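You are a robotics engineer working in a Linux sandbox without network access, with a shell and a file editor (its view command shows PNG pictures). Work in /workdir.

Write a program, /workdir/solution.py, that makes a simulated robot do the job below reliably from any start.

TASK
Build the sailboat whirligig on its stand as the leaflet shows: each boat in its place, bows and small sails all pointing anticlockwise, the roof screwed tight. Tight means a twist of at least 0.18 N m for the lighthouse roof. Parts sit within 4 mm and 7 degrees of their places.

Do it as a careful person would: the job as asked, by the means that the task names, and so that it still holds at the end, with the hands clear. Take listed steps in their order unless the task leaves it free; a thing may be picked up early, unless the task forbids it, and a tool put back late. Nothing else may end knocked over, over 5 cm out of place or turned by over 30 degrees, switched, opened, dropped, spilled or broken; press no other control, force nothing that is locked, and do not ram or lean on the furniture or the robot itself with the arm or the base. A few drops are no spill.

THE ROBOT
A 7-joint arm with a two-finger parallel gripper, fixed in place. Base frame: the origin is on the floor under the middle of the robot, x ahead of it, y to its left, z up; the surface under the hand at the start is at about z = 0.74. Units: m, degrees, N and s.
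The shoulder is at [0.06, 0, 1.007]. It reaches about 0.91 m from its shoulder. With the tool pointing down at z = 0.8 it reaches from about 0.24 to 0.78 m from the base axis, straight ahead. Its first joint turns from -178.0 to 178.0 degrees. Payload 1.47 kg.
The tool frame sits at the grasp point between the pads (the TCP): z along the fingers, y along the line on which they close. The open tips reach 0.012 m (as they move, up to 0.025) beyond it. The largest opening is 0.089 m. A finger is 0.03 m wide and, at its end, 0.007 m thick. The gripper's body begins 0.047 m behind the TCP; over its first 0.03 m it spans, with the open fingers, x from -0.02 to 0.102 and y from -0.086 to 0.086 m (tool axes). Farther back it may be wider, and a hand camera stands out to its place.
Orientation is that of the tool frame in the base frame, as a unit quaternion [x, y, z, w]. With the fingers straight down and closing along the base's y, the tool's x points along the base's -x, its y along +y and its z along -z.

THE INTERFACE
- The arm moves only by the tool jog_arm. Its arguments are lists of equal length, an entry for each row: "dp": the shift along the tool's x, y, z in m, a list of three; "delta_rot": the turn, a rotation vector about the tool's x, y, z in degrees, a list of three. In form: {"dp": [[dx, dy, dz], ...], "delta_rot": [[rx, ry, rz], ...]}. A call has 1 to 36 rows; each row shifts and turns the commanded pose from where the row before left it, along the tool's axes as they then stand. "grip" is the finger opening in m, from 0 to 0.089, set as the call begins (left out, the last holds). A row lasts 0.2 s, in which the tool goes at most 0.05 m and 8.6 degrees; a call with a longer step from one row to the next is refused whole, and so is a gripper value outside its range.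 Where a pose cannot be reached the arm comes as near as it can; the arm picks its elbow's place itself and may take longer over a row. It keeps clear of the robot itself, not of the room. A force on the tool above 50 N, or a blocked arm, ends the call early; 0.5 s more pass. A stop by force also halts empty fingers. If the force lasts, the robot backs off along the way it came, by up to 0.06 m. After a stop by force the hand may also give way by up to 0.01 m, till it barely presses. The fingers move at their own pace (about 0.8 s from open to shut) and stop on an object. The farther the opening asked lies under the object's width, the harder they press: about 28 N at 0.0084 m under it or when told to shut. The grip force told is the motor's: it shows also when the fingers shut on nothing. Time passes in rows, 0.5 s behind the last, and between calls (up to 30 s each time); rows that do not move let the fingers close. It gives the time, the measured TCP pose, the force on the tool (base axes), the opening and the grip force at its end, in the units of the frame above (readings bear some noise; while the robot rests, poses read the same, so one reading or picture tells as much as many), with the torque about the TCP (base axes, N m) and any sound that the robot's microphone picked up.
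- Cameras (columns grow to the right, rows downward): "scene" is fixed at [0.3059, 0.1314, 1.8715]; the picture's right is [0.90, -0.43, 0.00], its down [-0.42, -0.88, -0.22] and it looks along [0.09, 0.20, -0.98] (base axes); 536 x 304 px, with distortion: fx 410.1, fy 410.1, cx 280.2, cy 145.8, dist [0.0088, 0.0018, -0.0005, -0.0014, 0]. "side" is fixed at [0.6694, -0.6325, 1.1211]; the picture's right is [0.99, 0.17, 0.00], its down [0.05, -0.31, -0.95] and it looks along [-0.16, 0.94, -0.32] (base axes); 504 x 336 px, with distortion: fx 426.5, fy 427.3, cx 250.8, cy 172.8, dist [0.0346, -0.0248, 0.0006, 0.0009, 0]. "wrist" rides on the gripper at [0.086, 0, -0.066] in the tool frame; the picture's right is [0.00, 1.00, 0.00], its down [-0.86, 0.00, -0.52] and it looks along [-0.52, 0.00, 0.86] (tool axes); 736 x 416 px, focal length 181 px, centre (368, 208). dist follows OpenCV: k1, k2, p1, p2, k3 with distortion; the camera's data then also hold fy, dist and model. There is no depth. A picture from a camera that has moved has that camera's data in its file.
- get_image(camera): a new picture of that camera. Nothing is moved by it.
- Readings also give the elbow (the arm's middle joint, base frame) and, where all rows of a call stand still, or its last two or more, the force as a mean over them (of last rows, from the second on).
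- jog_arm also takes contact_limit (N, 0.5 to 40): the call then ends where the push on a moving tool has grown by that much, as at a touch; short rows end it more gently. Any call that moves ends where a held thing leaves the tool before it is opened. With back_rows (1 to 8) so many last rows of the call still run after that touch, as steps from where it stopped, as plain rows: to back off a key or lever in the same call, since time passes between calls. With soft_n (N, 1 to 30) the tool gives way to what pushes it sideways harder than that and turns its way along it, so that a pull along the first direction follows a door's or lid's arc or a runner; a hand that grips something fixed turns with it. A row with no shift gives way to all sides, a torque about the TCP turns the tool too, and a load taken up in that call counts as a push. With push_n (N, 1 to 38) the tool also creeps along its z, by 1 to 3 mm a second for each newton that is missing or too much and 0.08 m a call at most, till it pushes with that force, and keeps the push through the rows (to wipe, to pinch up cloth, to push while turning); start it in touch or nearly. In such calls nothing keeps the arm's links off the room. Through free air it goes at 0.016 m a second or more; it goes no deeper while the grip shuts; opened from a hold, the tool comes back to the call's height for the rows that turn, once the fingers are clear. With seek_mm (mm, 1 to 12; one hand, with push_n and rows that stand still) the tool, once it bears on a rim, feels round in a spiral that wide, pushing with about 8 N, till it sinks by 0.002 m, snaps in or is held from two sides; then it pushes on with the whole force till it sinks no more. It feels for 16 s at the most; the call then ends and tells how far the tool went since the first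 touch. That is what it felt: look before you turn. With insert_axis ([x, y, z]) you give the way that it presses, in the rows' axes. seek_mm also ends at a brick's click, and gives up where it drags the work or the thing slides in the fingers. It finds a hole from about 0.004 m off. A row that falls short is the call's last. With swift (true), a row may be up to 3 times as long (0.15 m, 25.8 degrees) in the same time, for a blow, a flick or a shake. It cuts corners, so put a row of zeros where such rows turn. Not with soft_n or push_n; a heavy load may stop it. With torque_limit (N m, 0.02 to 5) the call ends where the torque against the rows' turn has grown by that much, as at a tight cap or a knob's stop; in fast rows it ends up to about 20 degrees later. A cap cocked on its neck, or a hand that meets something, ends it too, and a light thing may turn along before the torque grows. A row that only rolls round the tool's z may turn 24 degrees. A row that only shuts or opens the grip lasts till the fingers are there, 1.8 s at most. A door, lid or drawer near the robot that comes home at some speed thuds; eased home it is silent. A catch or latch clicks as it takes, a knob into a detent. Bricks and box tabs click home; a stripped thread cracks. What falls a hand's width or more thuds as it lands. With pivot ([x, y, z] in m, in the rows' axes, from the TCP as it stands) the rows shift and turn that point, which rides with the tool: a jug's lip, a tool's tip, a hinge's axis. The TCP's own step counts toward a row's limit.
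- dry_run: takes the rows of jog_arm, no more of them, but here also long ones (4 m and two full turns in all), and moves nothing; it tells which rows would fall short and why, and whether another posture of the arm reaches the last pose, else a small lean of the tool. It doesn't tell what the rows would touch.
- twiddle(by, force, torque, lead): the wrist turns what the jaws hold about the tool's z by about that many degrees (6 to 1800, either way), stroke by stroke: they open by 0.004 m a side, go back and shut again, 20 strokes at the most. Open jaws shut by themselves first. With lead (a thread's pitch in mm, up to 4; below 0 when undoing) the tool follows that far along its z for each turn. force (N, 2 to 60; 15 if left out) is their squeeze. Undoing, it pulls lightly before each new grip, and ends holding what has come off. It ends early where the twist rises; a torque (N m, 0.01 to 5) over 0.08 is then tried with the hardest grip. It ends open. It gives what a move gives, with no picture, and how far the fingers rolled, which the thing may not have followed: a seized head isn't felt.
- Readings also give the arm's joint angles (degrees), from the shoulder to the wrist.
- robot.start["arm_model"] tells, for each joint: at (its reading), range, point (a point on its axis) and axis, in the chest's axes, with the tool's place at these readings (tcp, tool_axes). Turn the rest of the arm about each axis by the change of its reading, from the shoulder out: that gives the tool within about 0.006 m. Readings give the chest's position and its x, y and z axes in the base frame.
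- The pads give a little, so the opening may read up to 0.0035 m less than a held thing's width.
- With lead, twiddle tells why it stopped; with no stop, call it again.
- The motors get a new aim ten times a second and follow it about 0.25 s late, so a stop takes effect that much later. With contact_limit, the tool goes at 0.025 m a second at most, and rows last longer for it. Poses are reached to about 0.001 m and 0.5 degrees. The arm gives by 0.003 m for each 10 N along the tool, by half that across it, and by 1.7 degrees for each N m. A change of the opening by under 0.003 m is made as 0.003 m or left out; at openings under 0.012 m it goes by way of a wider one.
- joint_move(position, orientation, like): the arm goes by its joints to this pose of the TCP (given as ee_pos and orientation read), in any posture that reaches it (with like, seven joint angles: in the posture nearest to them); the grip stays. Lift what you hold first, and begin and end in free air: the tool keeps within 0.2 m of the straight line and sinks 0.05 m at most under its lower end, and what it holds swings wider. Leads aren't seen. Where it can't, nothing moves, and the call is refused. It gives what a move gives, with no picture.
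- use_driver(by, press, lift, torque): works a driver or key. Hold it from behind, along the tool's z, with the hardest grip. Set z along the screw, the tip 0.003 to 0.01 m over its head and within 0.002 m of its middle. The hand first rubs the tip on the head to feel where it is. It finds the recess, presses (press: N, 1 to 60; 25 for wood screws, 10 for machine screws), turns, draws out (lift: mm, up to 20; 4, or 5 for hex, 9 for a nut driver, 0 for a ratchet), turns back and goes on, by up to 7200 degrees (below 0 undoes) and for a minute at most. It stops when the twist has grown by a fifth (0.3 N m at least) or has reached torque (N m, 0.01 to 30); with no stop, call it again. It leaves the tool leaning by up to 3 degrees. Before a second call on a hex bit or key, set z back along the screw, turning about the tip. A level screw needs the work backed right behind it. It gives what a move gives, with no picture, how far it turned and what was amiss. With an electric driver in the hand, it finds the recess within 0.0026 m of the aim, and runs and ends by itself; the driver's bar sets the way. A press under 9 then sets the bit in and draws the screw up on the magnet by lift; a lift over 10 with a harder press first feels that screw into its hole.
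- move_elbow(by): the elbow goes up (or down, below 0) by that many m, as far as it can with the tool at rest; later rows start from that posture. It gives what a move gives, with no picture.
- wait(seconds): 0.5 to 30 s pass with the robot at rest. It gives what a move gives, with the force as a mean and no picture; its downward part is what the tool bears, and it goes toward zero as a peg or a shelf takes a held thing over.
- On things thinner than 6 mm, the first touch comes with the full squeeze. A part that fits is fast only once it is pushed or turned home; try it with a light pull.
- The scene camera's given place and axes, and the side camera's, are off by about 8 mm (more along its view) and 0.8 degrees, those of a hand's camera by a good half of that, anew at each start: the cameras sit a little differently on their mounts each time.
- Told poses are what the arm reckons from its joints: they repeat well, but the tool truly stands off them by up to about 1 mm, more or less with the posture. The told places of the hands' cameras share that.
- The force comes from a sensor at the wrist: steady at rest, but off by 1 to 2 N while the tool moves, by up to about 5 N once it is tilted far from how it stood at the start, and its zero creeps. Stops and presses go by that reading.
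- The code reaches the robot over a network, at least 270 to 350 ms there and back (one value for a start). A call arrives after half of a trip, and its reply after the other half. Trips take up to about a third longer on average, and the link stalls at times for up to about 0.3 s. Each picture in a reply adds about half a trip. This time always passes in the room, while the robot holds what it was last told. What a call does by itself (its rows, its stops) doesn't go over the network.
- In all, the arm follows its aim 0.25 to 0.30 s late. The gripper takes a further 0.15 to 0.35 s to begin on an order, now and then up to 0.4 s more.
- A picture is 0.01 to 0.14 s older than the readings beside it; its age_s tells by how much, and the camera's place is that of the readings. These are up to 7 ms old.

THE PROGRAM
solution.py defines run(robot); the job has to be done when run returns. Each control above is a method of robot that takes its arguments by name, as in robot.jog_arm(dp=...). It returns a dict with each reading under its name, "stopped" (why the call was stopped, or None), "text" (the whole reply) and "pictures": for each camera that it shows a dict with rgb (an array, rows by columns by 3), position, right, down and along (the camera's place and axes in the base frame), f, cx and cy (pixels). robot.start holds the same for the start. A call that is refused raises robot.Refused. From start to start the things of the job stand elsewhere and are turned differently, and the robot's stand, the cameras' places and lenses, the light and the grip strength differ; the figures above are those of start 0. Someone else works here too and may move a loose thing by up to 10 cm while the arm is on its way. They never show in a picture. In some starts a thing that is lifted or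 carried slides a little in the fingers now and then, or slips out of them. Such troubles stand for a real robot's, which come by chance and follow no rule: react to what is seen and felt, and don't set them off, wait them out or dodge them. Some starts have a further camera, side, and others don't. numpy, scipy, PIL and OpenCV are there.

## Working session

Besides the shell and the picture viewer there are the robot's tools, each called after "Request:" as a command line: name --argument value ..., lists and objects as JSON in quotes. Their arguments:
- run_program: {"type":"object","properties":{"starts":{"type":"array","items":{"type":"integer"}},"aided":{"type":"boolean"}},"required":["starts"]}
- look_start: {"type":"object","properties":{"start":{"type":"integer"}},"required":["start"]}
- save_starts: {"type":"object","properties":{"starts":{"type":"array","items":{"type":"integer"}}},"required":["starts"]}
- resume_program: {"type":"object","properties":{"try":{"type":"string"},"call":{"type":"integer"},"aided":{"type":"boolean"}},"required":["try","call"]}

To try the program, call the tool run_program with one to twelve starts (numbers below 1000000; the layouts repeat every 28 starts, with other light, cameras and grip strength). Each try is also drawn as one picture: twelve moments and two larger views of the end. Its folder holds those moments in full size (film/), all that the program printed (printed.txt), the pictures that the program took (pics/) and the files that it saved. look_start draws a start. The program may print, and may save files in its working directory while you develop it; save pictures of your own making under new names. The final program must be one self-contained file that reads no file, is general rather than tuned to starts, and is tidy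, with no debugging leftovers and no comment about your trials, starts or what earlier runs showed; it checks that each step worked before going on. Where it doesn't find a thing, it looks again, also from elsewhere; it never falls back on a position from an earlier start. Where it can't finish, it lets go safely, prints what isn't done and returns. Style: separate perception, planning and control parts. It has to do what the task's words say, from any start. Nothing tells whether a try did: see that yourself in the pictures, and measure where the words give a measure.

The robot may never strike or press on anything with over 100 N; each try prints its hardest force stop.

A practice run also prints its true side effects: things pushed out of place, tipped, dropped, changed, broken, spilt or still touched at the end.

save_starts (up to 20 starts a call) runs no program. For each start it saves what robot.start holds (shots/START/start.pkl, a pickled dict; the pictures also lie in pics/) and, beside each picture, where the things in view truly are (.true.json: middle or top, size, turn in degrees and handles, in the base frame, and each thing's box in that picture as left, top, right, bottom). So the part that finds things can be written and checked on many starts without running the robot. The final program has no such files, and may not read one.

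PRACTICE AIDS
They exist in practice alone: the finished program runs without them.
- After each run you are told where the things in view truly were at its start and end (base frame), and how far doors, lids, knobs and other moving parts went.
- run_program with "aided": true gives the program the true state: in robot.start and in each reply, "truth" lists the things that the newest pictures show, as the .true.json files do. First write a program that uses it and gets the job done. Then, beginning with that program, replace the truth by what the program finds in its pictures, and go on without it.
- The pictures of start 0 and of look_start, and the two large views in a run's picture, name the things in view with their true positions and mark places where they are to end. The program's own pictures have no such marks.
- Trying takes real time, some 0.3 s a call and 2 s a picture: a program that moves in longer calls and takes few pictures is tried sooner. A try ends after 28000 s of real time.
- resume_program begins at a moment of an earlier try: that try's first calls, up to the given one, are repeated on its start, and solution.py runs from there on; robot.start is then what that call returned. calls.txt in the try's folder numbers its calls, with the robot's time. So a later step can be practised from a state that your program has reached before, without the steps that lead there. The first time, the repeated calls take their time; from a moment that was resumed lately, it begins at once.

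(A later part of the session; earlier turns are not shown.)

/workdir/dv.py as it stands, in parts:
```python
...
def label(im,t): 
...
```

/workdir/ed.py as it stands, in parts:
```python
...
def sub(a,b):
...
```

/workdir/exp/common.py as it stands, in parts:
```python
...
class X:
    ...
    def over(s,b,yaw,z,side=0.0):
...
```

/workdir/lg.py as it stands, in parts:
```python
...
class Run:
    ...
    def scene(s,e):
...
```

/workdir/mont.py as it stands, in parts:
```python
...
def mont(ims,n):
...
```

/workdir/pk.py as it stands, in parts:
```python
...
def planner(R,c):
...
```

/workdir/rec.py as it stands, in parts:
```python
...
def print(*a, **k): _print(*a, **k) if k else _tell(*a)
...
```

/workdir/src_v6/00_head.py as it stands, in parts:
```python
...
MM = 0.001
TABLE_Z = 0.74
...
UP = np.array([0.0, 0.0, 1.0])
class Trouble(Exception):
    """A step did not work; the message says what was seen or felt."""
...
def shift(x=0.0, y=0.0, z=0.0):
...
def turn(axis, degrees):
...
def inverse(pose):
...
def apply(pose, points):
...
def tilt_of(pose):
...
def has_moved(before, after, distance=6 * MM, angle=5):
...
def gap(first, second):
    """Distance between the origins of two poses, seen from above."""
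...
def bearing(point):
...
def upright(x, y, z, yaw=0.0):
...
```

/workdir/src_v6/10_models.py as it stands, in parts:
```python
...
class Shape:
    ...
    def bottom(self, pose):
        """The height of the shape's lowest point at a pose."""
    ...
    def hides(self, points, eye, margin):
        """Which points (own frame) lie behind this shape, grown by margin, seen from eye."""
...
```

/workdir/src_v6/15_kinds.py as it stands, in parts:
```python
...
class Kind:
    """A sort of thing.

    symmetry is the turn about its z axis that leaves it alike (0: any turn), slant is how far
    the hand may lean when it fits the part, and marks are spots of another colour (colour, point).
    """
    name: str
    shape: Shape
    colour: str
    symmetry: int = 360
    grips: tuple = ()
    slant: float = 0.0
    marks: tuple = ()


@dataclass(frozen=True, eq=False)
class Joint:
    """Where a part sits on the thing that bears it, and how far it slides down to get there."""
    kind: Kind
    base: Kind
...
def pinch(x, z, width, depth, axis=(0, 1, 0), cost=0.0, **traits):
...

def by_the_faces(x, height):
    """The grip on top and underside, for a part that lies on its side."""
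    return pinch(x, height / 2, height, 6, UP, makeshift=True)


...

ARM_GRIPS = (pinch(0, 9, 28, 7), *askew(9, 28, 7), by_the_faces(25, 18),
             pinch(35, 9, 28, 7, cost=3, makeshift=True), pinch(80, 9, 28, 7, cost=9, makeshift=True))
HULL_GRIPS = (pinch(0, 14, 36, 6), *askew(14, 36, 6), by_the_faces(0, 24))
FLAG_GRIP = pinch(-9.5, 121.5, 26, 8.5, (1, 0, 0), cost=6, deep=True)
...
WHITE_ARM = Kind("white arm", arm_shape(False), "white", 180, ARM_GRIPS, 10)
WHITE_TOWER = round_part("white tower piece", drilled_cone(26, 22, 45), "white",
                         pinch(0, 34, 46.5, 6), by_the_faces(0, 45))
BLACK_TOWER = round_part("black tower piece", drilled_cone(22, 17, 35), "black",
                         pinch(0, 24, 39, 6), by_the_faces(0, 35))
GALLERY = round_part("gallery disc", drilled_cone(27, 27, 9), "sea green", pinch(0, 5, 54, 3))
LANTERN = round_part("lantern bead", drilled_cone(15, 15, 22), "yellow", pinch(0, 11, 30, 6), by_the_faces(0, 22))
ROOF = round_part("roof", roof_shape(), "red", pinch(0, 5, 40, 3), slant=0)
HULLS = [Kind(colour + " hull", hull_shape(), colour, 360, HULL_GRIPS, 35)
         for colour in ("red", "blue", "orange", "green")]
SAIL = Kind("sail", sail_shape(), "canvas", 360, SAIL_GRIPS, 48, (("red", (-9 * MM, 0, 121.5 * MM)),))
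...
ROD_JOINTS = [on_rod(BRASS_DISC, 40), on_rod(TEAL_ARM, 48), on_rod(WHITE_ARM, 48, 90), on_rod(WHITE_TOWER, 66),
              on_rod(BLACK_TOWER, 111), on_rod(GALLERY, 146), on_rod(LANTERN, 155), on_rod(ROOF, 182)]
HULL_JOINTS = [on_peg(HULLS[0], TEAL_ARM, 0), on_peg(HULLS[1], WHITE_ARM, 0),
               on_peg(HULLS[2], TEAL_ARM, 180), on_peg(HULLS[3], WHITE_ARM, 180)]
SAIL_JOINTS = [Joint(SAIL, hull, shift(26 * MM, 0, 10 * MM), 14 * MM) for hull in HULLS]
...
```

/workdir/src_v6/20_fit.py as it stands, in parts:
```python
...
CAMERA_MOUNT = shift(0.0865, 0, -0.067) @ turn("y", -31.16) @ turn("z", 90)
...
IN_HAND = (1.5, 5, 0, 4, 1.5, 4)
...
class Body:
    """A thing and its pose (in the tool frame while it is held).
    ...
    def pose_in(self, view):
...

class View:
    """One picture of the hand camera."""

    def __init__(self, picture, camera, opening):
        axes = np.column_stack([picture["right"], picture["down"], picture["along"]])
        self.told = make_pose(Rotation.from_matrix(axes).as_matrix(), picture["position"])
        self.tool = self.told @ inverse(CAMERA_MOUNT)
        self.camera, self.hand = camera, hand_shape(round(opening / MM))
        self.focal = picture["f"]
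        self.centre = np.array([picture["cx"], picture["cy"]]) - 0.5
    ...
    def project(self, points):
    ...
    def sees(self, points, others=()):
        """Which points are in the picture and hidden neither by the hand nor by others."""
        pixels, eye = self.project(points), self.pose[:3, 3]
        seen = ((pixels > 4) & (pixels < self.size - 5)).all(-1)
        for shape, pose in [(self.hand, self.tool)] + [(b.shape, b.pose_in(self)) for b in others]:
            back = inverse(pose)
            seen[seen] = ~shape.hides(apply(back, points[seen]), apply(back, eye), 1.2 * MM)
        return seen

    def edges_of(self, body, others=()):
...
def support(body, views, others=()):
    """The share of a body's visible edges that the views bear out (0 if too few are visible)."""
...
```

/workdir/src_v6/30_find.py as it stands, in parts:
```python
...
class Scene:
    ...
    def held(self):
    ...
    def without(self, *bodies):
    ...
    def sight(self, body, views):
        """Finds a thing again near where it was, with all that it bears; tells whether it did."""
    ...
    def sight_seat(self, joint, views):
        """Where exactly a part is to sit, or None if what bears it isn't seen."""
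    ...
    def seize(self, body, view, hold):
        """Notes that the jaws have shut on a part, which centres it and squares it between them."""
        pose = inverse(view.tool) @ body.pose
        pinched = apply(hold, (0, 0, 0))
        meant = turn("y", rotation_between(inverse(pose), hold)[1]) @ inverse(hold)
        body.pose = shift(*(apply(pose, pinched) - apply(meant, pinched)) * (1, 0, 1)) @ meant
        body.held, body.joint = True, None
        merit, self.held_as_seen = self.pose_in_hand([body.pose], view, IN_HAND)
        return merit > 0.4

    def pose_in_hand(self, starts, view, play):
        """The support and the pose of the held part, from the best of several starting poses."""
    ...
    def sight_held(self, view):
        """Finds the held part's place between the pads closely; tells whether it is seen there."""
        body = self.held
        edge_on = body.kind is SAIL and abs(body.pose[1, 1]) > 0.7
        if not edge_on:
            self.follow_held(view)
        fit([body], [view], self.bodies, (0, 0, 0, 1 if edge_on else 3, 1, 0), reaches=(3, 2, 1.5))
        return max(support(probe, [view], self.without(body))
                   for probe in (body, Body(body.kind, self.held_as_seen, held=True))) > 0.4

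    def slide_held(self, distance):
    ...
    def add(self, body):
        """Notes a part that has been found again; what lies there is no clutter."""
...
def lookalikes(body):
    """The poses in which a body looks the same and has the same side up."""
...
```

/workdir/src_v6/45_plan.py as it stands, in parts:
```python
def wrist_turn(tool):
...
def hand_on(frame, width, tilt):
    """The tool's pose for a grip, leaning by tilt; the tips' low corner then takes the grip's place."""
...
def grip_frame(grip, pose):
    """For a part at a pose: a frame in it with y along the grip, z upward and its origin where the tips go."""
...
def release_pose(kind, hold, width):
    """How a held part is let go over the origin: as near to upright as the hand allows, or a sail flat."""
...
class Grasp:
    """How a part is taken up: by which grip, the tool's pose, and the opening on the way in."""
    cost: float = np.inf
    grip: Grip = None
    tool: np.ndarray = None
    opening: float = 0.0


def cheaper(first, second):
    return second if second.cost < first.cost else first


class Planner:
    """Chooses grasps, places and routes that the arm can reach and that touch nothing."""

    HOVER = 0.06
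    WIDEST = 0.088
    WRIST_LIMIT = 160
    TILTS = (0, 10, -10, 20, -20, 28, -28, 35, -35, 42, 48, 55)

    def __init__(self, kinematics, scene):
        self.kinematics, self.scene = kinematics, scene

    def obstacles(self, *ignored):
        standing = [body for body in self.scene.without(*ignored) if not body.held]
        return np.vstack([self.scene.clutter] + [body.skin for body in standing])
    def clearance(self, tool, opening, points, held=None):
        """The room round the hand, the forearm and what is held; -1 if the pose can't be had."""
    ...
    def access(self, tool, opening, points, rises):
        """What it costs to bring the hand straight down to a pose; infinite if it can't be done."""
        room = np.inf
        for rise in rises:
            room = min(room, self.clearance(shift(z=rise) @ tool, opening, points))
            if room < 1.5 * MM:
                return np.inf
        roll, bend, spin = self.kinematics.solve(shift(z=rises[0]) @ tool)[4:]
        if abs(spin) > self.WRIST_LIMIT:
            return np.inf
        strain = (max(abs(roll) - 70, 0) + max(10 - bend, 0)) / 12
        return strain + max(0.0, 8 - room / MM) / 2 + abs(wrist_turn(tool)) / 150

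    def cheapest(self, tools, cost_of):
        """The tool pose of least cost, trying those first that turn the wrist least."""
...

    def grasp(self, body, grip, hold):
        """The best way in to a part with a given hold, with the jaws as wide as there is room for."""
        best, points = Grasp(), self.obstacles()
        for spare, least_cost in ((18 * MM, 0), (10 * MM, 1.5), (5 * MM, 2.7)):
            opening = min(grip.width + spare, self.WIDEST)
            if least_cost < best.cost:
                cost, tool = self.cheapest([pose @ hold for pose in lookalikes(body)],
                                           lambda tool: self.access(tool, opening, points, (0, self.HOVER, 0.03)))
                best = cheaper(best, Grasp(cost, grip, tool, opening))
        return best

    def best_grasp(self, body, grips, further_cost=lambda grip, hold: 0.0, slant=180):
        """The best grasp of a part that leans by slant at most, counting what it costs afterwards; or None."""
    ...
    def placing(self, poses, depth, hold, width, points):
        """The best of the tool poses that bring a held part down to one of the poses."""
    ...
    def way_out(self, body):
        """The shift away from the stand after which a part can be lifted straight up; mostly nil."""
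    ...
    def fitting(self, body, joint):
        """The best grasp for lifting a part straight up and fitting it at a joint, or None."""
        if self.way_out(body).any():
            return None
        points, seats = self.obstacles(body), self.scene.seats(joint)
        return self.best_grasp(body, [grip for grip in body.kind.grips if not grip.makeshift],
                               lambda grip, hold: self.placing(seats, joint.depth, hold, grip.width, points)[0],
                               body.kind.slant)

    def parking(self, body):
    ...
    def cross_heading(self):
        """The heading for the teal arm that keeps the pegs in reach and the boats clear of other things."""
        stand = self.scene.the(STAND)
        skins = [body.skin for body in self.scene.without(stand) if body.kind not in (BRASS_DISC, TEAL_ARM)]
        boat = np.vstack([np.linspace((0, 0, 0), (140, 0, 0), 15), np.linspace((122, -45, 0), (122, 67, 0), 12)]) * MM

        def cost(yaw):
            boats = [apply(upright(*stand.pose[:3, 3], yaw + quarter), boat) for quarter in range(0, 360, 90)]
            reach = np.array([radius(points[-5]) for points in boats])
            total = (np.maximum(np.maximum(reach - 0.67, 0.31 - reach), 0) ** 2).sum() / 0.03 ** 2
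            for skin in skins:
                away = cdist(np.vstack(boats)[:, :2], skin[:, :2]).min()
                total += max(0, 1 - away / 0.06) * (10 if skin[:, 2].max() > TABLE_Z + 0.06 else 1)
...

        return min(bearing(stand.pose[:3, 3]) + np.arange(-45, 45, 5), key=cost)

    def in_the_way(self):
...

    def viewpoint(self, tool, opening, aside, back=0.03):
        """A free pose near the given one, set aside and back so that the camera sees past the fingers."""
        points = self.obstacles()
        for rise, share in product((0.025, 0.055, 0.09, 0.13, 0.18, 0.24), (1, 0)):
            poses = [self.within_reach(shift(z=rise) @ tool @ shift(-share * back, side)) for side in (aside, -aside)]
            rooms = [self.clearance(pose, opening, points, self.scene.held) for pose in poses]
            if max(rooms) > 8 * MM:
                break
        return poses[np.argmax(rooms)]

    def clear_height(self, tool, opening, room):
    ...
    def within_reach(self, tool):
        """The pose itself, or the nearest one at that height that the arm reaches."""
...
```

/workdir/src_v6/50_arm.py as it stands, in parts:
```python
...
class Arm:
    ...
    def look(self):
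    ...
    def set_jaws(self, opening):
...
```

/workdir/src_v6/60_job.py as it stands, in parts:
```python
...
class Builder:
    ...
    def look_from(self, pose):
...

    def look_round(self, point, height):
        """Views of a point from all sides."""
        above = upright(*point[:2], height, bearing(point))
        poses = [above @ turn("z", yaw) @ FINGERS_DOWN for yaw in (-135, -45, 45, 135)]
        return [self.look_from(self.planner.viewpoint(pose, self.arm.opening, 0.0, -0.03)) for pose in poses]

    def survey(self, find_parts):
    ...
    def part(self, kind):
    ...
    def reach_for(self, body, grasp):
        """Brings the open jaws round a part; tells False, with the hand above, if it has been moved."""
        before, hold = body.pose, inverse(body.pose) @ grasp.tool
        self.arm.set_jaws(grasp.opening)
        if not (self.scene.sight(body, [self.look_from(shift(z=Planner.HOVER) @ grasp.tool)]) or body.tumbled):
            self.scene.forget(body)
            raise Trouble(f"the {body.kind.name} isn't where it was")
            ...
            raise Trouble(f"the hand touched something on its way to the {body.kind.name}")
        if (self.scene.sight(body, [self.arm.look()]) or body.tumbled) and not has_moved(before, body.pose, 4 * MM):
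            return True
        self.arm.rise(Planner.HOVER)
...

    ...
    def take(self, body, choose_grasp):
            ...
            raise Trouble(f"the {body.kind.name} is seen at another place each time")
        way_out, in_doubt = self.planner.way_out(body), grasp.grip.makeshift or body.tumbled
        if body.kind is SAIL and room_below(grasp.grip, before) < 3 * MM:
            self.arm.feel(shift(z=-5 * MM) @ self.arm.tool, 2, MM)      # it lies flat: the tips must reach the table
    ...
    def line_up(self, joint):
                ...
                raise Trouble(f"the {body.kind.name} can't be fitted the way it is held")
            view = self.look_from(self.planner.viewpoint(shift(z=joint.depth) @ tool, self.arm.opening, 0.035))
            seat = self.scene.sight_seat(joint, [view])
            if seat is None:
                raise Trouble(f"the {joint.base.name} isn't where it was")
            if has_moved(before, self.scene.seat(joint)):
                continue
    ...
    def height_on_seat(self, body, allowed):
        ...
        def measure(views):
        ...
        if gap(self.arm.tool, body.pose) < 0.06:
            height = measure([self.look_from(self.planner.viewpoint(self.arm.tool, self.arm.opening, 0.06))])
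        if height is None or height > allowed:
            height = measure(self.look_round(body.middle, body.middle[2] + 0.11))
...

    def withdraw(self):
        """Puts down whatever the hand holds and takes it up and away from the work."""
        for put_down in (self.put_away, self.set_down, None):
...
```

View /workdir/v/a.png

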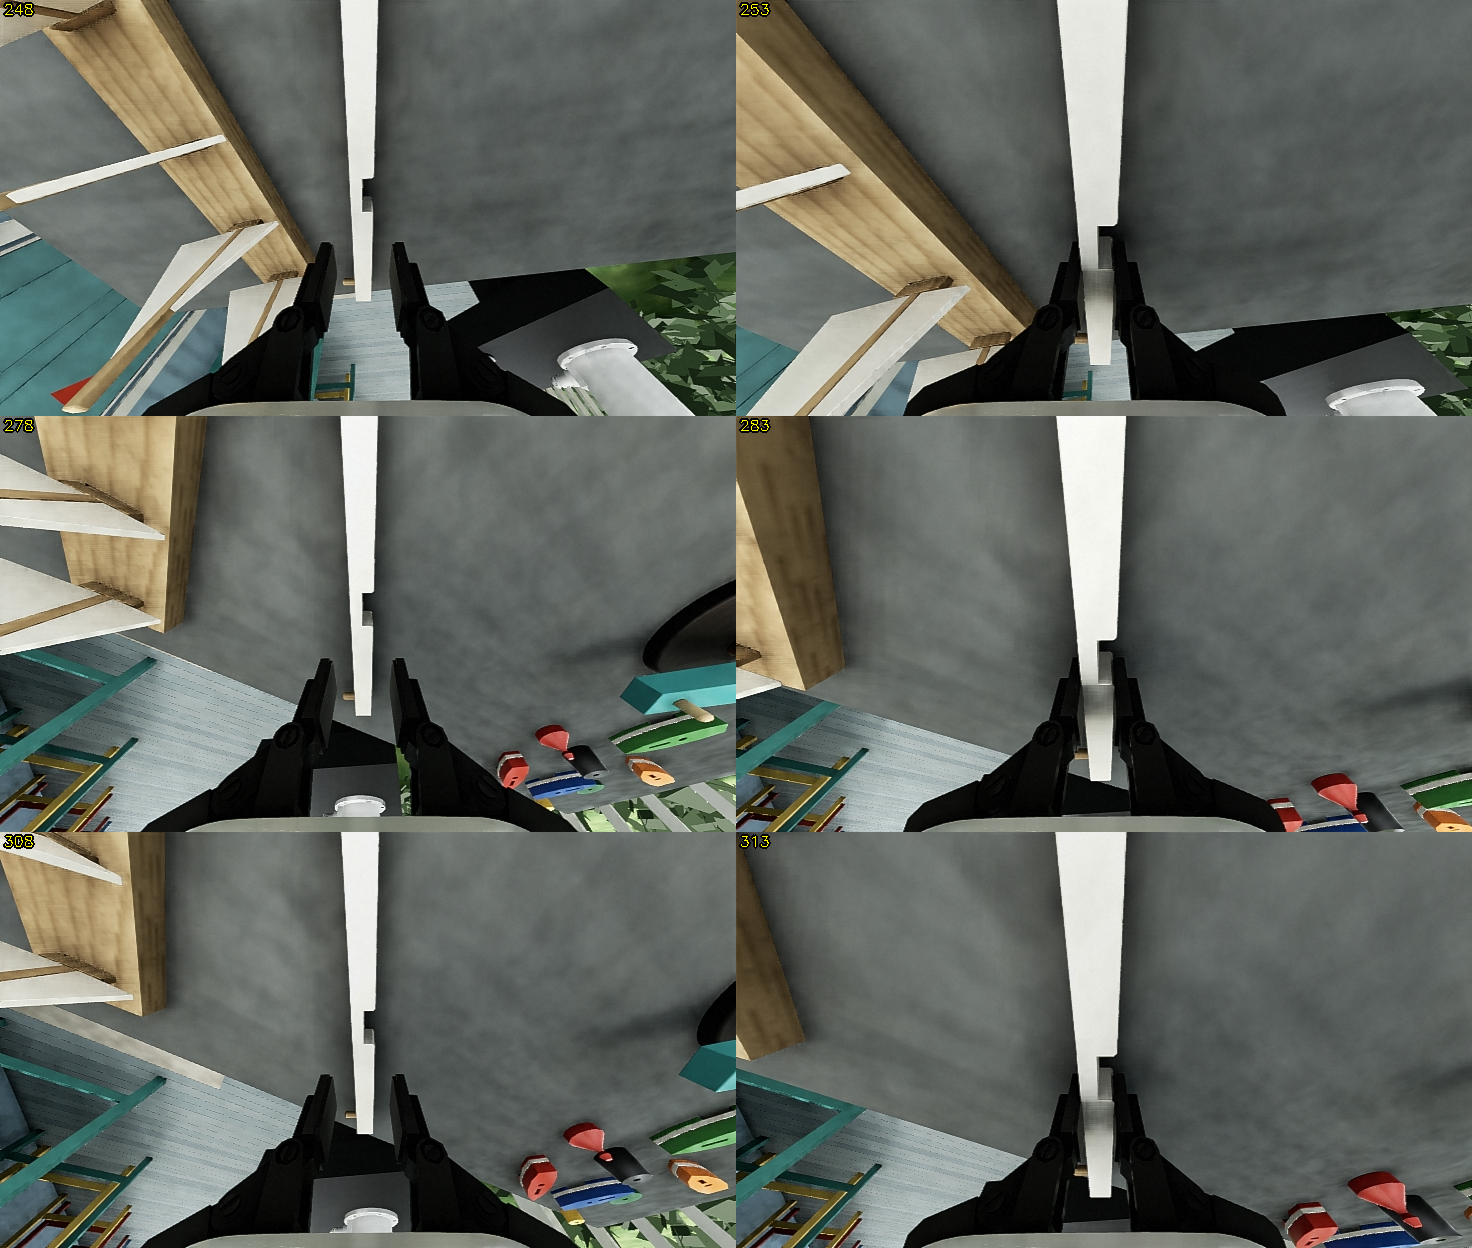

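```bash
cd /workdir; export OMP_NUM_THREADS=1 OPENBLAS_NUM_THREADS=1; for d in runs/0{2[5-9],3,4}*; do [ -f $d/trace.txt ] && grep -h "mounted.*yaw" $d/trace.txt | awk -v d=$d '/hull|roof|tower|arm/{y=$NF; if(n==0){lo=y;hi=y}; if(y<lo)lo=y; if(y>hi)hi=y; n++} END{if(hi-lo>4)print d, lo, hi}'; done; grep -h "seize black" runs/*/trace.txt | grep -c True;  grep "seize.*False" runs/*/trace.txt | cut -c1-150 | tail; for k in 1001 1002 1007 1008 1009; do echo $k; cat runs/041_start$k/printed.txt | cut -c1-100; done; cat > q.py <<'E'
from lg import *
for k in (1007,1008):
    d='runs/041_start%d'%k
    calls=[l.split() for l in open(d+'/calls.txt')]
    ic=[int(c[0]) for c in calls if c[-1]=='get_image']
    waits=[int(c[0]) for c in calls if c[-1]=='wait']
    js=sorted(glob.glob(d+'/pics/*_wrist.json'),key=lambda f:int(f.split('/')[-1].split('_')[0]))[1:]
    for w in waits:
        i=max(i for i,c in enumerate(ic) if c<w)
        print(k,w,[f.split('/')[-1][:3] for f in js[i-2:i+1]])
E
python3 q.py
```

```text
86
runs/033_start62/trace.txt: 210  616.6  seize white arm False off [ 1.3  0.4 -0.2] [-0.1 -0.1  0.1] bias [ 2.5 -0.6 -2.6] [-0.1  1.8 -0. ] w 0.0281 ti
runs/033_start62/trace.txt: 638 1753.3  seize orange hull False off [ 1.4 -0.2  0.4] [0.  0.1 0.6] bias [-0.3  0.5 -0.1] [-0.  -0.9  0. ] w 0.036 tilt
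runs/033_start62/trace.txt: 717 2029.1  seize orange hull False off [ 0.5 -0.6 -0.2] [0.  0.2 0.2] bias [ 0.1 -0.2 -0.6] [ 0.3 -0.4  0. ] w 0.036 tilt
runs/033_start62/trace.txt: 787 2247.4  seize orange hull False off [ 1.5 -0.5  0.5] [-0.2  0.1  0. ] bias [ 0.3 -0.3 -1. ] [ 0.2 -0.3  0. ] w 0.036 t
runs/033_start62/trace.txt: 911 2633.1  seize sail False off [-0.2  0.8  0.1] [-0.3 -0.4 -0.4] bias [-0.7  2.7  0.1] [-1.3 -0.1 -0. ] w 0.0049 tilt 0 
runs/033_start62/trace.txt: 957 2789.4  seize sail False off [ 2.6 -1.9  0.6] [0.2 0.  0.4] bias [-4.5  1.4  0.4] [-0.7 -2.2 -0. ] w 0.0049 tilt 0 [ 2
runs/033_start62/trace.txt:1012 2992.8  seize sail False off [ 2.4 -2.  -0.1] [0.1 0.1 0.7] bias [-3.7  3.1 -0.1] [-1.5 -1.6  0. ] w 0.0049 tilt 0 [ 4
runs/033_start62/trace.txt:1058 3150.0  seize sail False off [ 2.3 -0.5 -0.2] [-0.   0.   0.4] bias [-3.2  1.4 -0.2] [-0.6 -1.7 -0. ] w 0.0049 tilt 0 
runs/033_start62/trace.txt:1180 3468.5  seize sail False off [ 3.6 -2.7  0.2] [0.3 0.4 1. ] bias [-1.4 -0.7  0.4] [ 0.2 -0.2 -0. ] w 0.0049 tilt 0 [ 3
runs/038_start77/trace.txt:  80  233.5  seize teal arm False off [-0.1 -0.   0.5] [ 0.3  0.1 -0.1] bias [ 1.2  0.2 -1.2] [-0.9 -1.1  0. ] w 0.0283 til
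1001
Trouble: the blue hull can't be fitted the way it is held.
1002
Trouble: the orange hull is nowhere to be seen.
1007
Trouble: the jaws didn't shut well on the black tower piece.
Trouble: the hand touched something on its way to the sail.
1008
Trouble: the jaws didn't shut well on the black tower piece.
1009
Trouble: the hand touched something on its way to the brass disc.
Trouble: stopped in row 14: the held thing left the tool; the commanded pose is now the measured one
1007 210 ['238', '241', '244']
1007 487 ['524', '532', '537']
1007 632 ['686', '688', '690']
1008 132 ['154', '157', '159']
1008 469 ['516', '518', '520']
```

```bash
cd /workdir; export OMP_NUM_THREADS=1 OPENBLAS_NUM_THREADS=1; grep -h "seize black" runs/0[3-4]*/trace.txt | cut -c1-140 | head -8; cat > q.py <<'E'
from lg import *
L=[(1007,238),(1007,241),(1007,244),(1008,154),(1008,157),(1008,159),(1007,524),(1007,532),(1007,537)]
ims=[label(cv2.imread('runs/041_start%d/pics/%03d_wrist.png'%l)[60:,130:-130],str(l)) for l in L]
cv2.imwrite('v/a.png',mont(ims,3))
E
python3 q.py; sed -n 478,488p runs/041_start1007/calls.txt | tr '\n' ';'
```

```text
 333  905.0  seize black tower piece True off [-0.2  0.  -0.2] [-0.2 -0.3 -0. ] bias [-0.5 -2.2 -0.8] [-0.1 -2.1 -0. ] w 0.0389 tilt 0 [-25 
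 412 1169.6  seize black tower piece True off [ 0.1 -0.1 -0.2] [ 0.  -0.3  0.1] bias [-0.7 -2.2 -0.3] [-0.2 -1.8  0. ] w 0.0391 tilt 0 [-63 
 142  386.4  seize black tower piece True off [ 1.3  0.7 -0.5] [0.1 0.4 0.3] bias [-1.1  0.2 -0.1] [ 0.3 -1.2 -0. ] w 0.0384 tilt 0 [ 17  22
 132  359.5  seize black tower piece True off [-0.3 -0.2 -0.5] [ 0.  -0.4 -0.1] bias [-1.3  0.4  0.6] [-0.3 -0.7  0. ] w 0.0389 tilt 10 [ -4
 191  441.0  seize black tower piece True off [-0.4  0.7 -0.6] [-0.2 -0.4  0.1] bias [-2.2  0.2  1.9] [0.1 0.2 0. ] w 0.0392 tilt 0 [ 35  40
 132  361.6  seize black tower piece True off [ 0.1 -1.  -0.5] [ 0.2 -0.1  0. ] bias [-0.8 -0.3  0. ] [ 0.1 -1.4 -0. ] w 0.0392 tilt 0 [-14 
 222  504.5  seize black tower piece True off [ 0.4 -0.3 -0.3] [ 0.  -0.2  0.2] bias [-0.3  0.2 -0.5] [-0.1 -1.2 -0. ] w 0.0388 tilt 10 [-14
 118  318.2  seize black tower piece True off [-0.1 -0.1 -0. ] [ 0.2  0.1 -0. ] bias [ 0.   0.1 -0.7] [ 0.1 -1.4  0. ] w 0.0389 tilt 0 [-30 
478 1349.5 s jog_arm;479 1349.8 s get_image;480 1358.1 s jog_arm;481 1363.5 s jog_arm;482 1368.8 s jog_arm;483 1370.6 s move_elbow;484 1371.0 s get_image;485 1375.3 s jog_arm;486 1377.0 s jog_arm;487 1378.8 s wait;488 1381.2 s jog_arm;
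```

View /workdir/v/a.png

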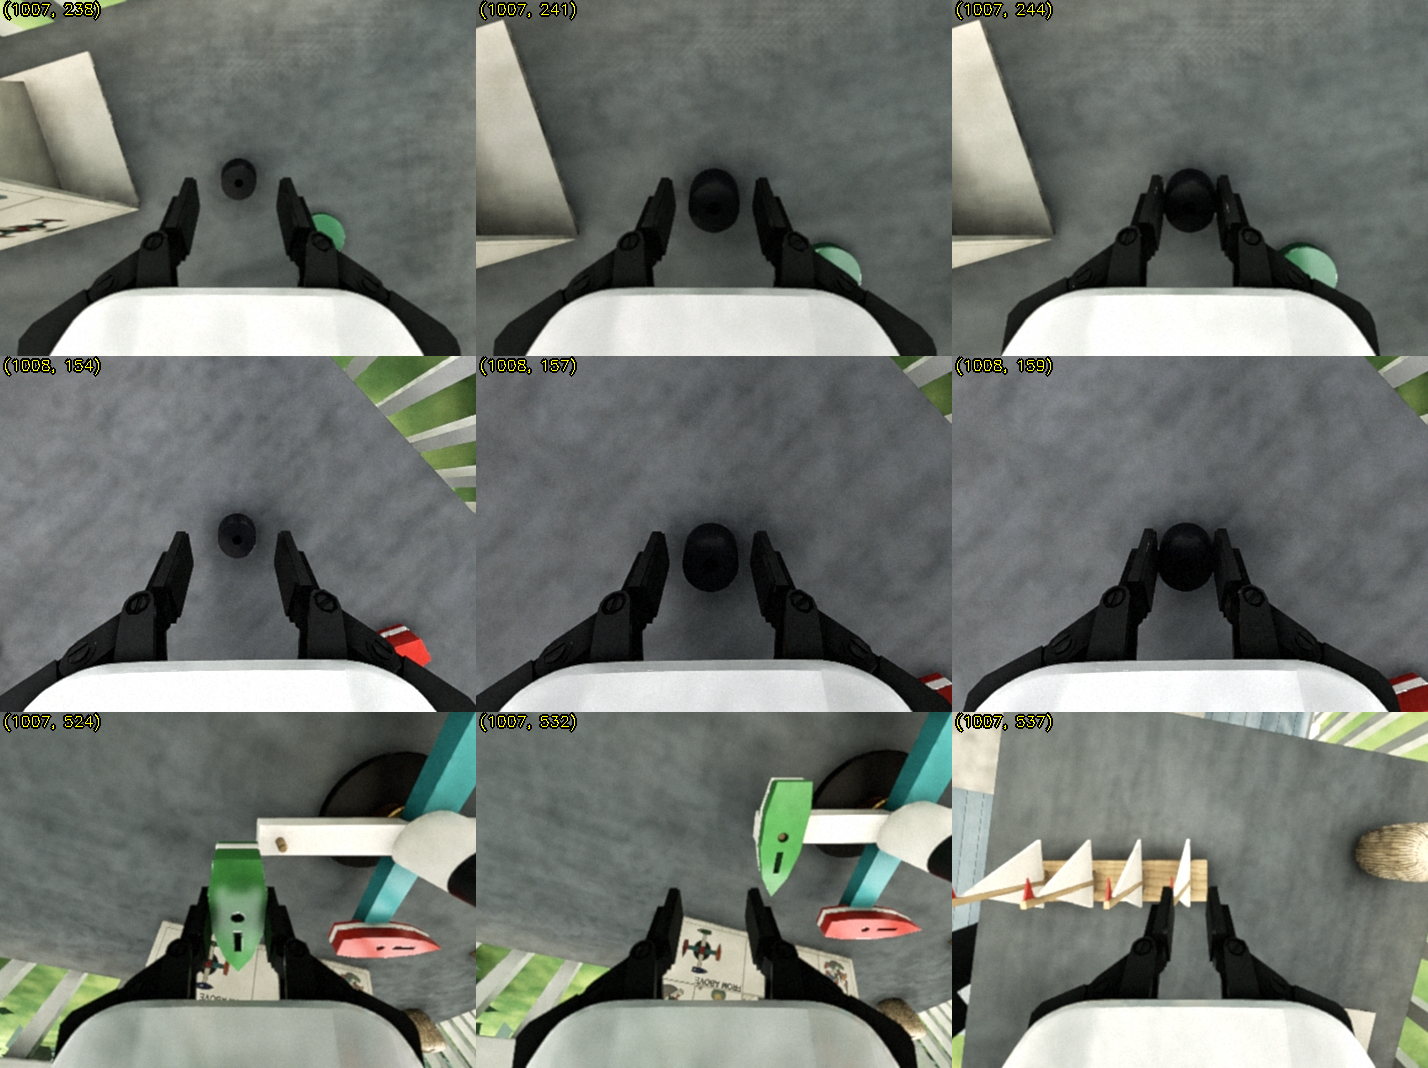

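```bash
cd /workdir; cat fk.py | cut -c1-260; echo ------; cat fk2.py | cut -c1-260; nproc; cat ed.py
```

```text
# planning-only rehearsal on true layouts
from sv import *
import tr
R0=Run('020_start4');TABLE=R0.L[-1]['table']
class FakeArm:
    def __init__(s,b): s.b=b;s.tool=survey_pose(0,0.42);s.opening=0.088;s.camera=HandCamera();s.angles=np.zeros(7)
    def move(s,poses,step=0):
        for p in poses:
            if s.b.kinematics.solve(p) is None: s.b.notes.append('unreach r%.2f z%.2f'%(radius(p[:3,3]),p[2,3]));break
        if poses: s.tool=poses[-1]
    def rise(s,h): s.move([shift(z=h)@s.tool])
    def feel(s,p,*a,**k): s.move([s.tool if a==(2,MM) else shift(z=0.012)@p if a else p]);return bool(a)
    def set_jaws(s,o): s.opening=o if o>s.b.width or not s.b.width else s.b.width
    def raise_elbow(s): pass
    def rest(s): pass
    jaws_empty=False;contorted=False
    def set_posture(s,t,a): s.tool=t;return True
    def lower(s,h): s.move([shift(z=h-s.tool[2,3])@s.tool])
    def look(s):
        v=type('V',(),{})();v.tool=s.tool;return v
    def work_down(s,h): s.move([shift(z=h-s.tool[2,3])@s.tool])
    def screw(s,t): return True
    def drag(s,p,step): s.move([p,shift(*step)@p]);s.b.notes.append('DRAG')
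class FakeScene(Scene):
    def sight(s,b,v): return True
    def sight_seat(s,j,v): return s.seat(j)
    def sight_held(s,v): return True
    def slide_held(s,d): pass
    def sight_mounted(s,b,v): return -0.005 if b.kind is ROOF else 0
    def pose_in_hand(s,st,v,p): return 1,st[0]
    def review(s,v): pass
def scene_of(k):
    T=list(tr.truth(k).values());S=FakeScene();B=true_bodies(T);S.table=TABLE
    sails=[b for b in B if b.kind is SAIL];S.bodies=[b for b in B if b.kind is not SAIL]
    c=np.mean([b.pose[:3,3] for b in sails],0);S.bodies.append(Body(RACK,upright(c[0],c[1],TABLE_Z,heading(sails[0].pose)-90)))
    S.bodies+=[Body(SAIL,S.seat(j),joint=j) for j in RACK_JOINTS]
    S.ground=cv2.convexHull(np.vstack([b.skin for b in S.bodies])[:,:2].astype(np.float32))[:,0];S.bodies.append(Body(LEAFLET,upright(1.5,0,TABLE_Z)))
    S.table=cv2.convexHull(np.float32(np.vstack([S.ground+0.04*np.array([np.cos(a),np.sin(a)]) for a in np.arange(8)*np.pi/4])))[:,0]
    for b in S.bodies:
        if b.kind is not SAIL: b.pose[2,3]=TABLE_Z
    return S,len(sails)
def builder(k):
    b=Builder.__new__(Builder);b.notes=[];b.scene,n=scene_of(k);b.width=0
    b.kinematics=Kinematics(pickle.load(open('shots/%d/start.pkl'%k,'rb')));b.planner=Planner(b.kinematics,b.scene);b.arm=FakeArm(b)
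    if n!=4: b.notes.append('sails %d'%n)
    if not b.scene.the(ROOF):
        r=Body(ROOF,inverse(hand_on(grip_frame(ROOF.grips[0],upright(0,0,TABLE_Z)),0.04,0)),held=True);b.scene.bodies.append(r)
        r.pose=b.planner.free_spot(0.04,shift(.4,-.3))@r.pose;r.held=False
    b.roof_tight=False
    rel=b.relocate
    def relocate(body): b.notes.append('reloc '+body.kind.name);return rel(body)
    b.relocate=relocate
    sz=b.scene.seize
    def seize(body,view,hold):
        t=180-tilt_of(view.tool)
        if t>25 or b.width==0.026: b.notes.append('%s t%.0f%s'%(body.kind.name[:7],t,'E'*int(b.width==0.026)))
        return sz(body,view,hold)
    b.scene.seize=seize
    return b
def go(k):
    t0=time.time();b=builder(k)
    try: b.assemble();b.withdraw()
    except Trouble as e: b.notes.append('TROUBLE '+repr(e))
    except Exception as e: import traceback;b.notes.append('EXC '+traceback.format_exc()[-400:])
    return '%d %s T%.0f'%(k,b.notes,time.time()-t0)
if __name__=='__main__':
    with Pool(2) as p:
        for o in p.imap(go,[int(a) for a in sys.argv[1:]] or range(28)): print(o,flush=True)
------
# rehearsal of the recovery of dropped parts (planning only)
from fk import *
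def built(b,upto):
    S=b.scene;st=S.the(STAND);st.pose=upright(*st.pose[:3,3],b.planner.cross_heading())
    for j in LEAFLET_JOINTS[:upto]:
        body=S.spare_sails()[0] if j.kind is SAIL else S.the(j.kind)
        body.joint=None;body.pose=S.seat(j);body.joint=j;body.checked=True
    b.roof_tight=True
def fall(kind,pose):
    rests=[np.eye(4),turn('x',180),turn('x',90),turn('x',-90)] if kind.symmetry else [np.eye(4),turn('x',180),turn('y',90),turn('y',-90)]
    if kind is SAIL: rests=[turn('x',90),turn('x',-90),np.eye(4)]
    if not kind.symmetry: pose=min(twins(kind,pose,1),key=lambda t:abs(t[2,1])+1e-3*(t[0,0]<0))
    c=apply(pose,kind.shape.middle)
    p=max((turn('z',y)@r for r in rests for y in range(0,360,3)),key=lambda p:np.trace(p[:3,:3].T@pose[:3,:3]))
    return shift(*(c-apply(p,kind.shape.middle))[:2],TABLE_Z-kind.shape.bottom(p))@p
def go(a):
    k,seed,what=a;t0=time.time();b=builder(k);rng=np.random.default_rng(seed+1000*k);S=b.scene
    n=12+rng.integers(4) if what=='sail' else int(rng.choice([1,2,3,4,6,8,9,10,11]));built(b,n);j=LEAFLET_JOINTS[n]
    body=S.spare_sails()[0] if j.kind is SAIL else S.the(j.kind);src=body.middle;dst=S.seat(j)[:3,3];body.joint=None;pts=b.planner.obstacles(body)
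    for _ in range(300):
        u=rng.choice([0,0,0,0.3*rng.random(),rng.random()]);c=src*(1-u)+dst*u+rng.normal(0,0.05,3)
        r=turn('x',rng.choice([90,-90])) if what=='sail' else turn('x',rng.choice([90,-90,180])) if what=='tumble' else np.eye(4)
        p=turn('z',rng.uniform(0,360))@r;body.pose=fall(body.kind,shift(*c)@p@shift(*-body.shape.middle))
        if body.shape.distance(body.pose,pts)>0.001 and inland(S.table,c)>0.05: break
    P0=body.pose;info='%s u%.1f r%.2f stand %.2f t%.0f'%(body.kind.name,u,radius(body.middle),gap(shift(*body.middle),S.the(STAND).pose),tilt_of(P0))
    sd=b.set_down;last=[]
    def set_down(): last[:]=[S.held];sd();b.notes.append('down t%.0f'%tilt_of(last[0].pose))
    b.set_down=set_down
    def examine(body):
        kind=body.kind;S.forget(body);nb=Body(kind,fall(kind,body.pose))
        if kind is SAIL and abs(body.middle[2]-0.7625)<0.002: nb.pose=body.pose;b.notes.append('PERCH')
        if kind in(LANTERN,) and tilt_of(nb.pose)>170: nb.pose=fall(kind,nb.pose@turn('x',180))
        S.bodies.append(nb);return nb
    b.examine=examine;ok='OK'
    try: b.mount_sails() if what=='sail' else b.mount(j,body)
    except Trouble as e: ok='FAIL '+str(e)
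    except Exception as e: import traceback;ok='EXC '+repr(e)
    return '%d/%d %s %s %s T%.0f'%(k,seed,ok,info,b.notes,time.time()-t0)
if __name__=='__main__':
    what=sys.argv[1];A=[(k,s,what) for s in range(int(sys.argv[2])) for k in range(28)]
    with Pool(2) as p:
        for o in p.imap(go,A): print(o,flush=True)
2
import glob
def sub(a,b):
    fs=[f for f in sorted(glob.glob('/workdir/src/*.py')) if a in open(f).read()]
    assert len(fs)==1,(fs,a)
    s=open(fs[0]).read(); assert s.count(a)==1,(fs,a,s.count(a)); open(fs[0],'w').write(s.replace(a,b))
```

```bash
cd /workdir; export OMP_NUM_THREADS=1 OPENBLAS_NUM_THREADS=1; cat > p1.py <<'E'
from ed import sub
# --- line of sight
sub('''        pixels, eye = self.project(points), self.pose[:3, 3]
        seen = ((pixels > 4) & (pixels < self.size - 5)).all(-1)
        for shape, pose in [(self.hand, self.tool)] + [(b.shape, b.pose_in(self)) for b in others]:
            back = inverse(pose)
            seen[seen] = ~shape.hides(apply(back, points[seen]), apply(back, eye), 1.2 * MM)
        return seen
''','''        pixels = self.project(points)
        seen = ((pixels > 4) & (pixels < self.size - 5)).all(-1)
        screens = [(self.hand, self.tool)] + [(body.shape, body.pose_in(self)) for body in others]
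        seen[seen] = in_sight(points[seen], self.pose[:3, 3], screens)
        return seen
''')
sub('''class View:
''','''def in_sight(points, eye, screens):
    """Which points an eye sees past the screens, each a shape and its pose."""
    seen = np.ones(len(points), bool)
    for shape, pose in screens:
        back = inverse(pose)
        seen[seen] = ~shape.hides(apply(back, points[seen]), apply(back, eye), 1.2 * MM)
    return seen


class View:
''')
sub('''    """How a part is taken up: by which grip, the tool's pose, and the opening on the way in."""
    cost: float = np.inf
    grip: Grip = None
    tool: np.ndarray = None
    opening: float = 0.0
''','''    """How a part is taken up: by which grip, the tool's pose, and the opening on the way in.

    It is blind if other things hide much of the part from the camera on the way.
    """
    cost: float = np.inf
    grip: Grip = None
    tool: np.ndarray = None
    opening: float = 0.0
    blind: bool = False
''')
sub('''    def grasp(self, body, grip, hold):
        """The best way in to a part with a given hold, with the jaws as wide as there is room for."""
        best, points = Grasp(), self.obstacles()
        for spare, least_cost in ((18 * MM, 0), (10 * MM, 1.5), (5 * MM, 2.7)):
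            opening = min(grip.width + spare, self.WIDEST)
            if least_cost < best.cost:
                cost, tool = self.cheapest([pose @ hold for pose in lookalikes(body)],
                                           lambda tool: self.access(tool, opening, points, (0, self.HOVER, 0.03)))
                best = cheaper(best, Grasp(cost, grip, tool, opening))
        return best
''','''    def blind(self, body, tool):
        """Whether other things hide much of a part from the camera while the hand comes down to a pose."""
        points = apply(body.pose, body.shape.points[::4])
        screens = [(other.shape, other.pose) for other in self.scene.without(body, self.scene.held)]
        eyes = apply(tool, CAMERA_MOUNT[:3, 3]) + np.outer((0, self.HOVER), UP)
        return min(in_sight(points, eye, screens).mean() for eye in eyes) < 0.5

    def grasp(self, body, grip, hold):
        """The best way in to a part with a given hold, with the jaws as wide as there is room for."""
        def cost_of(tool):
            cost = self.access(tool, opening, points, (0, self.HOVER, 0.03))
            return cost + 10 * (cost < np.inf and self.blind(body, tool))

        best, points = Grasp(), self.obstacles()
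        for spare, least_cost in ((18 * MM, 0), (10 * MM, 1.5), (5 * MM, 2.7)):
            opening = min(grip.width + spare, self.WIDEST)
            if least_cost < best.cost:
                cost, tool = self.cheapest([pose @ hold for pose in lookalikes(body)], cost_of)
                best = cheaper(best, Grasp(cost, grip, tool, opening, cost < np.inf and self.blind(body, tool)))
        return best
''')
sub('''        return self.best_grasp(body, [grip for grip in body.kind.grips if not grip.makeshift],
                               lambda grip, hold: self.placing(seats, joint.depth, hold, grip.width, points)[0],
                               body.kind.slant)
''','''        grasp = self.best_grasp(body, body.kind.fitting_grips,
                                lambda grip, hold: self.placing(seats, joint.depth, hold, grip.width, points)[0],
                                body.kind.slant)
        return grasp if grasp and not grasp.blind else None
''')
sub('''    marks: tuple = ()

''','''    marks: tuple = ()

    @property
    def fitting_grips(self):
        return [grip for grip in self.grips if not grip.makeshift]

''')
sub('''        before, hold = body.pose, inverse(body.pose) @ grasp.tool
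        self.arm.set_jaws(grasp.opening)
        if not (self.scene.sight(body, [self.look_from(shift(z=Planner.HOVER) @ grasp.tool)]) or body.tumbled):
''','''        def seen_in(view):
            return self.scene.sight(body, [view]) or body.tumbled or grasp.blind

        before, hold = body.pose, inverse(body.pose) @ grasp.tool
        self.arm.set_jaws(grasp.opening)
        if not seen_in(self.look_from(shift(z=Planner.HOVER) @ grasp.tool)):
''')
sub('''        if (self.scene.sight(body, [self.arm.look()]) or body.tumbled) and not has_moved(before, body.pose, 4 * MM):
''','''        if seen_in(self.arm.look()) and not has_moved(before, body.pose, 4 * MM):
''')
sub('''self.planner.way_out(body), grasp.grip.makeshift or body.tumbled
''','''self.planner.way_out(body), grasp.grip.makeshift or grasp.blind or body.tumbled
''')
# --- viewpoints
sub('''    def viewpoint(self, tool, opening, aside, back=0.03):
        """A free pose near the given one, set aside and back so that the camera sees past the fingers."""
        points = self.obstacles()
        for rise, share in product((0.025, 0.055, 0.09, 0.13, 0.18, 0.24), (1, 0)):
            poses = [self.within_reach(shift(z=rise) @ tool @ shift(-share * back, side)) for side in (aside, -aside)]
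            rooms = [self.clearance(pose, opening, points, self.scene.held) for pose in poses]
            if max(rooms) > 8 * MM:
                break
        return poses[np.argmax(rooms)]
''','''    def viewpoints(self, tool, opening, aside, back=0.03):
        """Free poses near the given one, set aside and back so that the camera sees past the fingers; best first."""
        points = self.obstacles()
        for rise, share in product((0.025, 0.055, 0.09, 0.13, 0.18, 0.24), (1, 0)):
            choices = []
            for side in (aside, -aside):
                wanted = shift(z=rise) @ tool @ shift(-share * back, side)
                pose = self.within_reach(wanted)
                room = self.clearance(pose, opening, points, self.scene.held)
                if room > 8 * MM:
                    choices.append((room - 2 * gap(pose, wanted), pose))
            yield from (pose for _, pose in sorted(choices, key=itemgetter(0), reverse=True))
        yield self.within_reach(shift(z=0.24) @ tool)
''')
sub('''        return [self.look_from(self.planner.viewpoint(pose, self.arm.opening, 0.0, -0.03)) for pose in poses]
''','''        return [next(self.looks_near(pose, 0.0, -0.03)) for pose in poses]
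''')
sub('''    def look_round(self, point, height):
''','''    def looks_near(self, tool, aside, back=0.03):
        """Views from near a pose, each taken only when it is asked for."""
        return map(self.look_from, self.planner.viewpoints(tool, self.arm.opening, aside, back))

    def look_round(self, point, height):
''')
sub('''            height = measure([self.look_from(self.planner.viewpoint(self.arm.tool, self.arm.opening, 0.06))])
''','''            height = measure([next(self.looks_near(self.arm.tool, 0.06))])
''')
sub('''            view = self.look_from(self.planner.viewpoint(shift(z=joint.depth) @ tool, self.arm.opening, 0.035))
            seat = self.scene.sight_seat(joint, [view])
            if seat is None:
                raise Trouble(f"the {joint.base.name} isn't where it was")
''','''            for view in islice(self.looks_near(shift(z=joint.depth) @ tool, 0.035), self.TRIES):
                if (seat := self.scene.sight_seat(joint, [view])) is not None:
                    break
            else:
                raise Trouble(f"the {joint.base.name} isn't where it was")
''')
# --- cross heading
sub('''        return min(bearing(stand.pose[:3, 3]) + np.arange(-45, 45, 5), key=cost)
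''','''        def workable(yaw):
            arms = [upright(*stand.pose[:3, 3], yaw + turned) @ ROD_JOINTS[1].offset
                    for turned in np.add.outer(range(0, 360, 90), (-5, 5)).flat]
            parts = [Body(HULLS[0], arm @ HULL_JOINTS[0].offset) for arm in arms]
            parts += [Body(SAIL, hull.pose @ SAIL_JOINTS[0].offset) for hull in parts]
            return all(self.best_grasp(part, part.kind.fitting_grips, slant=part.kind.slant) for part in parts)

        yaws = sorted(bearing(stand.pose[:3, 3]) + np.arange(-45, 45, 5), key=cost)
        return next(filter(workable, yaws), yaws[0])
''')
# --- dither
sub('''    """Chooses grasps, places and routes that the arm can reach and that touch nothing."""
''','''    """Chooses grasps, places and routes that the arm can reach and that touch nothing.

    With some dither, its choices among the good ones vary, so that a failed way isn't taken again and again.
    """
''')
sub('''        self.kinematics, self.scene = kinematics, scene
''','''        self.kinematics, self.scene = kinematics, scene
        self.dither, self.random = 0.0, np.random.default_rng(0)
''')
sub('''        return strain + max(0.0, 8 - room / MM) / 2 + abs(wrist_turn(tool)) / 150
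''','''        return strain + max(0.0, 8 - room / MM) / 2 + abs(wrist_turn(tool)) / 150 + self.random.uniform(0, self.dither)
''')
sub('''    def withdraw(self):
''','''    def withdraw(self):
''')
# --- held part seen by edges or colour
sub('''        merit, self.held_as_seen = self.pose_in_hand([body.pose], view, IN_HAND)
        return merit > 0.4
''','''        self.held_as_seen = self.pose_in_hand([body.pose], view, IN_HAND)[1]
        return self.shows_held(view)

    def shows_held(self, view):
        """Whether a view bears the held part out: by its edges, or where these are faint by its colour too."""
        others = self.without(self.held)
        return any(measure(probe, [view], others) > least for measure, least in ((support, 0.4), (evidence, 0.45))
                   for probe in (self.held, Body(self.held.kind, self.held_as_seen, held=True)))
''')
sub('''        return max(support(probe, [view], self.without(body))
                   for probe in (body, Body(body.kind, self.held_as_seen, held=True))) > 0.4
''','''        return self.shows_held(view)
''')
# --- righting
sub('''def by_the_faces(x, height):
    """The grip on top and underside, for a part that lies on its side."""
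    return pinch(x, height / 2, height, 6, UP, makeshift=True)
''','''def by_the_faces(x, height, width):
    """The grip on top and underside, for a part that lies on its side. It is shallow, so the part can tip over."""
    return pinch(x, height / 2, height, 11 - width / 2, UP, makeshift=True)
''')
sub('by_the_faces(25, 18)','by_the_faces(25, 18, 28)')
sub('by_the_faces(0, 24)','by_the_faces(0, 24, 36)')
sub('by_the_faces(0, 45)','by_the_faces(0, 45, 44)')
sub('by_the_faces(0, 35)','by_the_faces(0, 35, 34)')
sub('by_the_faces(0, 22)','by_the_faces(0, 22, 30)')
E
python3 p1.py; cat > q.py <<'E'
from dv import *
for kind in (WHITE_ARM,HULLS[0],WHITE_TOWER,BLACK_TOWER,LANTERN):
    g=[g for g in kind.grips if g.axis[2]>0.9][0]
    pose=turn('x',90);pose=shift(0.5,0,TABLE_Z-kind.shape.bottom(pose))@pose
    for tilt in (0,20):
        hold=hand_on(grip_frame(g,pose),g.width,tilt)
        r=release_pose(kind,hold,g.width)
        print(kind.name,tilt,'part tilt %.0f hand %.0f fall %.1f'%(tilt_of(r),180-tilt_of(r@hold),kind.shape.bottom(r)/MM),'com over edge',(apply(r,kind.shape.middle)-min(apply(r,np.vstack(kind.shape.corners)),key=lambda p:p[2]))/MM)
E
python3 q.py
```

```text
white arm 0 part tilt 35 hand 55 fall 5.2 com over edge [-140.        2.0042   21.5461]
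white arm 20 part tilt 35 hand 55 fall 0.0 com over edge [132.9877  -5.2663  48.5262]
red hull 0 part tilt 35 hand 55 fall 0.5 com over edge [-3.75    7.8618 20.1542]
red hull 20 part tilt 35 hand 55 fall 0.0 com over edge [51.9794  0.7665 27.602 ]
white tower piece 0 part tilt 35 hand 55 fall 0.0 com over edge [ 0.      8.3925 33.3439]
white tower piece 20 part tilt 35 hand 55 fall 0.0 com over edge [ 0.7133  8.5852 33.2872]
black tower piece 0 part tilt 35 hand 55 fall 0.0 com over edge [ 0.      7.9838 26.9538]
black tower piece 20 part tilt 35 hand 55 fall 0.0 com over edge [ 0.9054  8.0936 26.9058]
lantern bead 0 part tilt 35 hand 55 fall 4.0 com over edge [ 0.      5.9779 17.6143]
lantern bead 20 part tilt 35 hand 55 fall 2.9 com over edge [ 0.8001  6.0206 17.5816]
```

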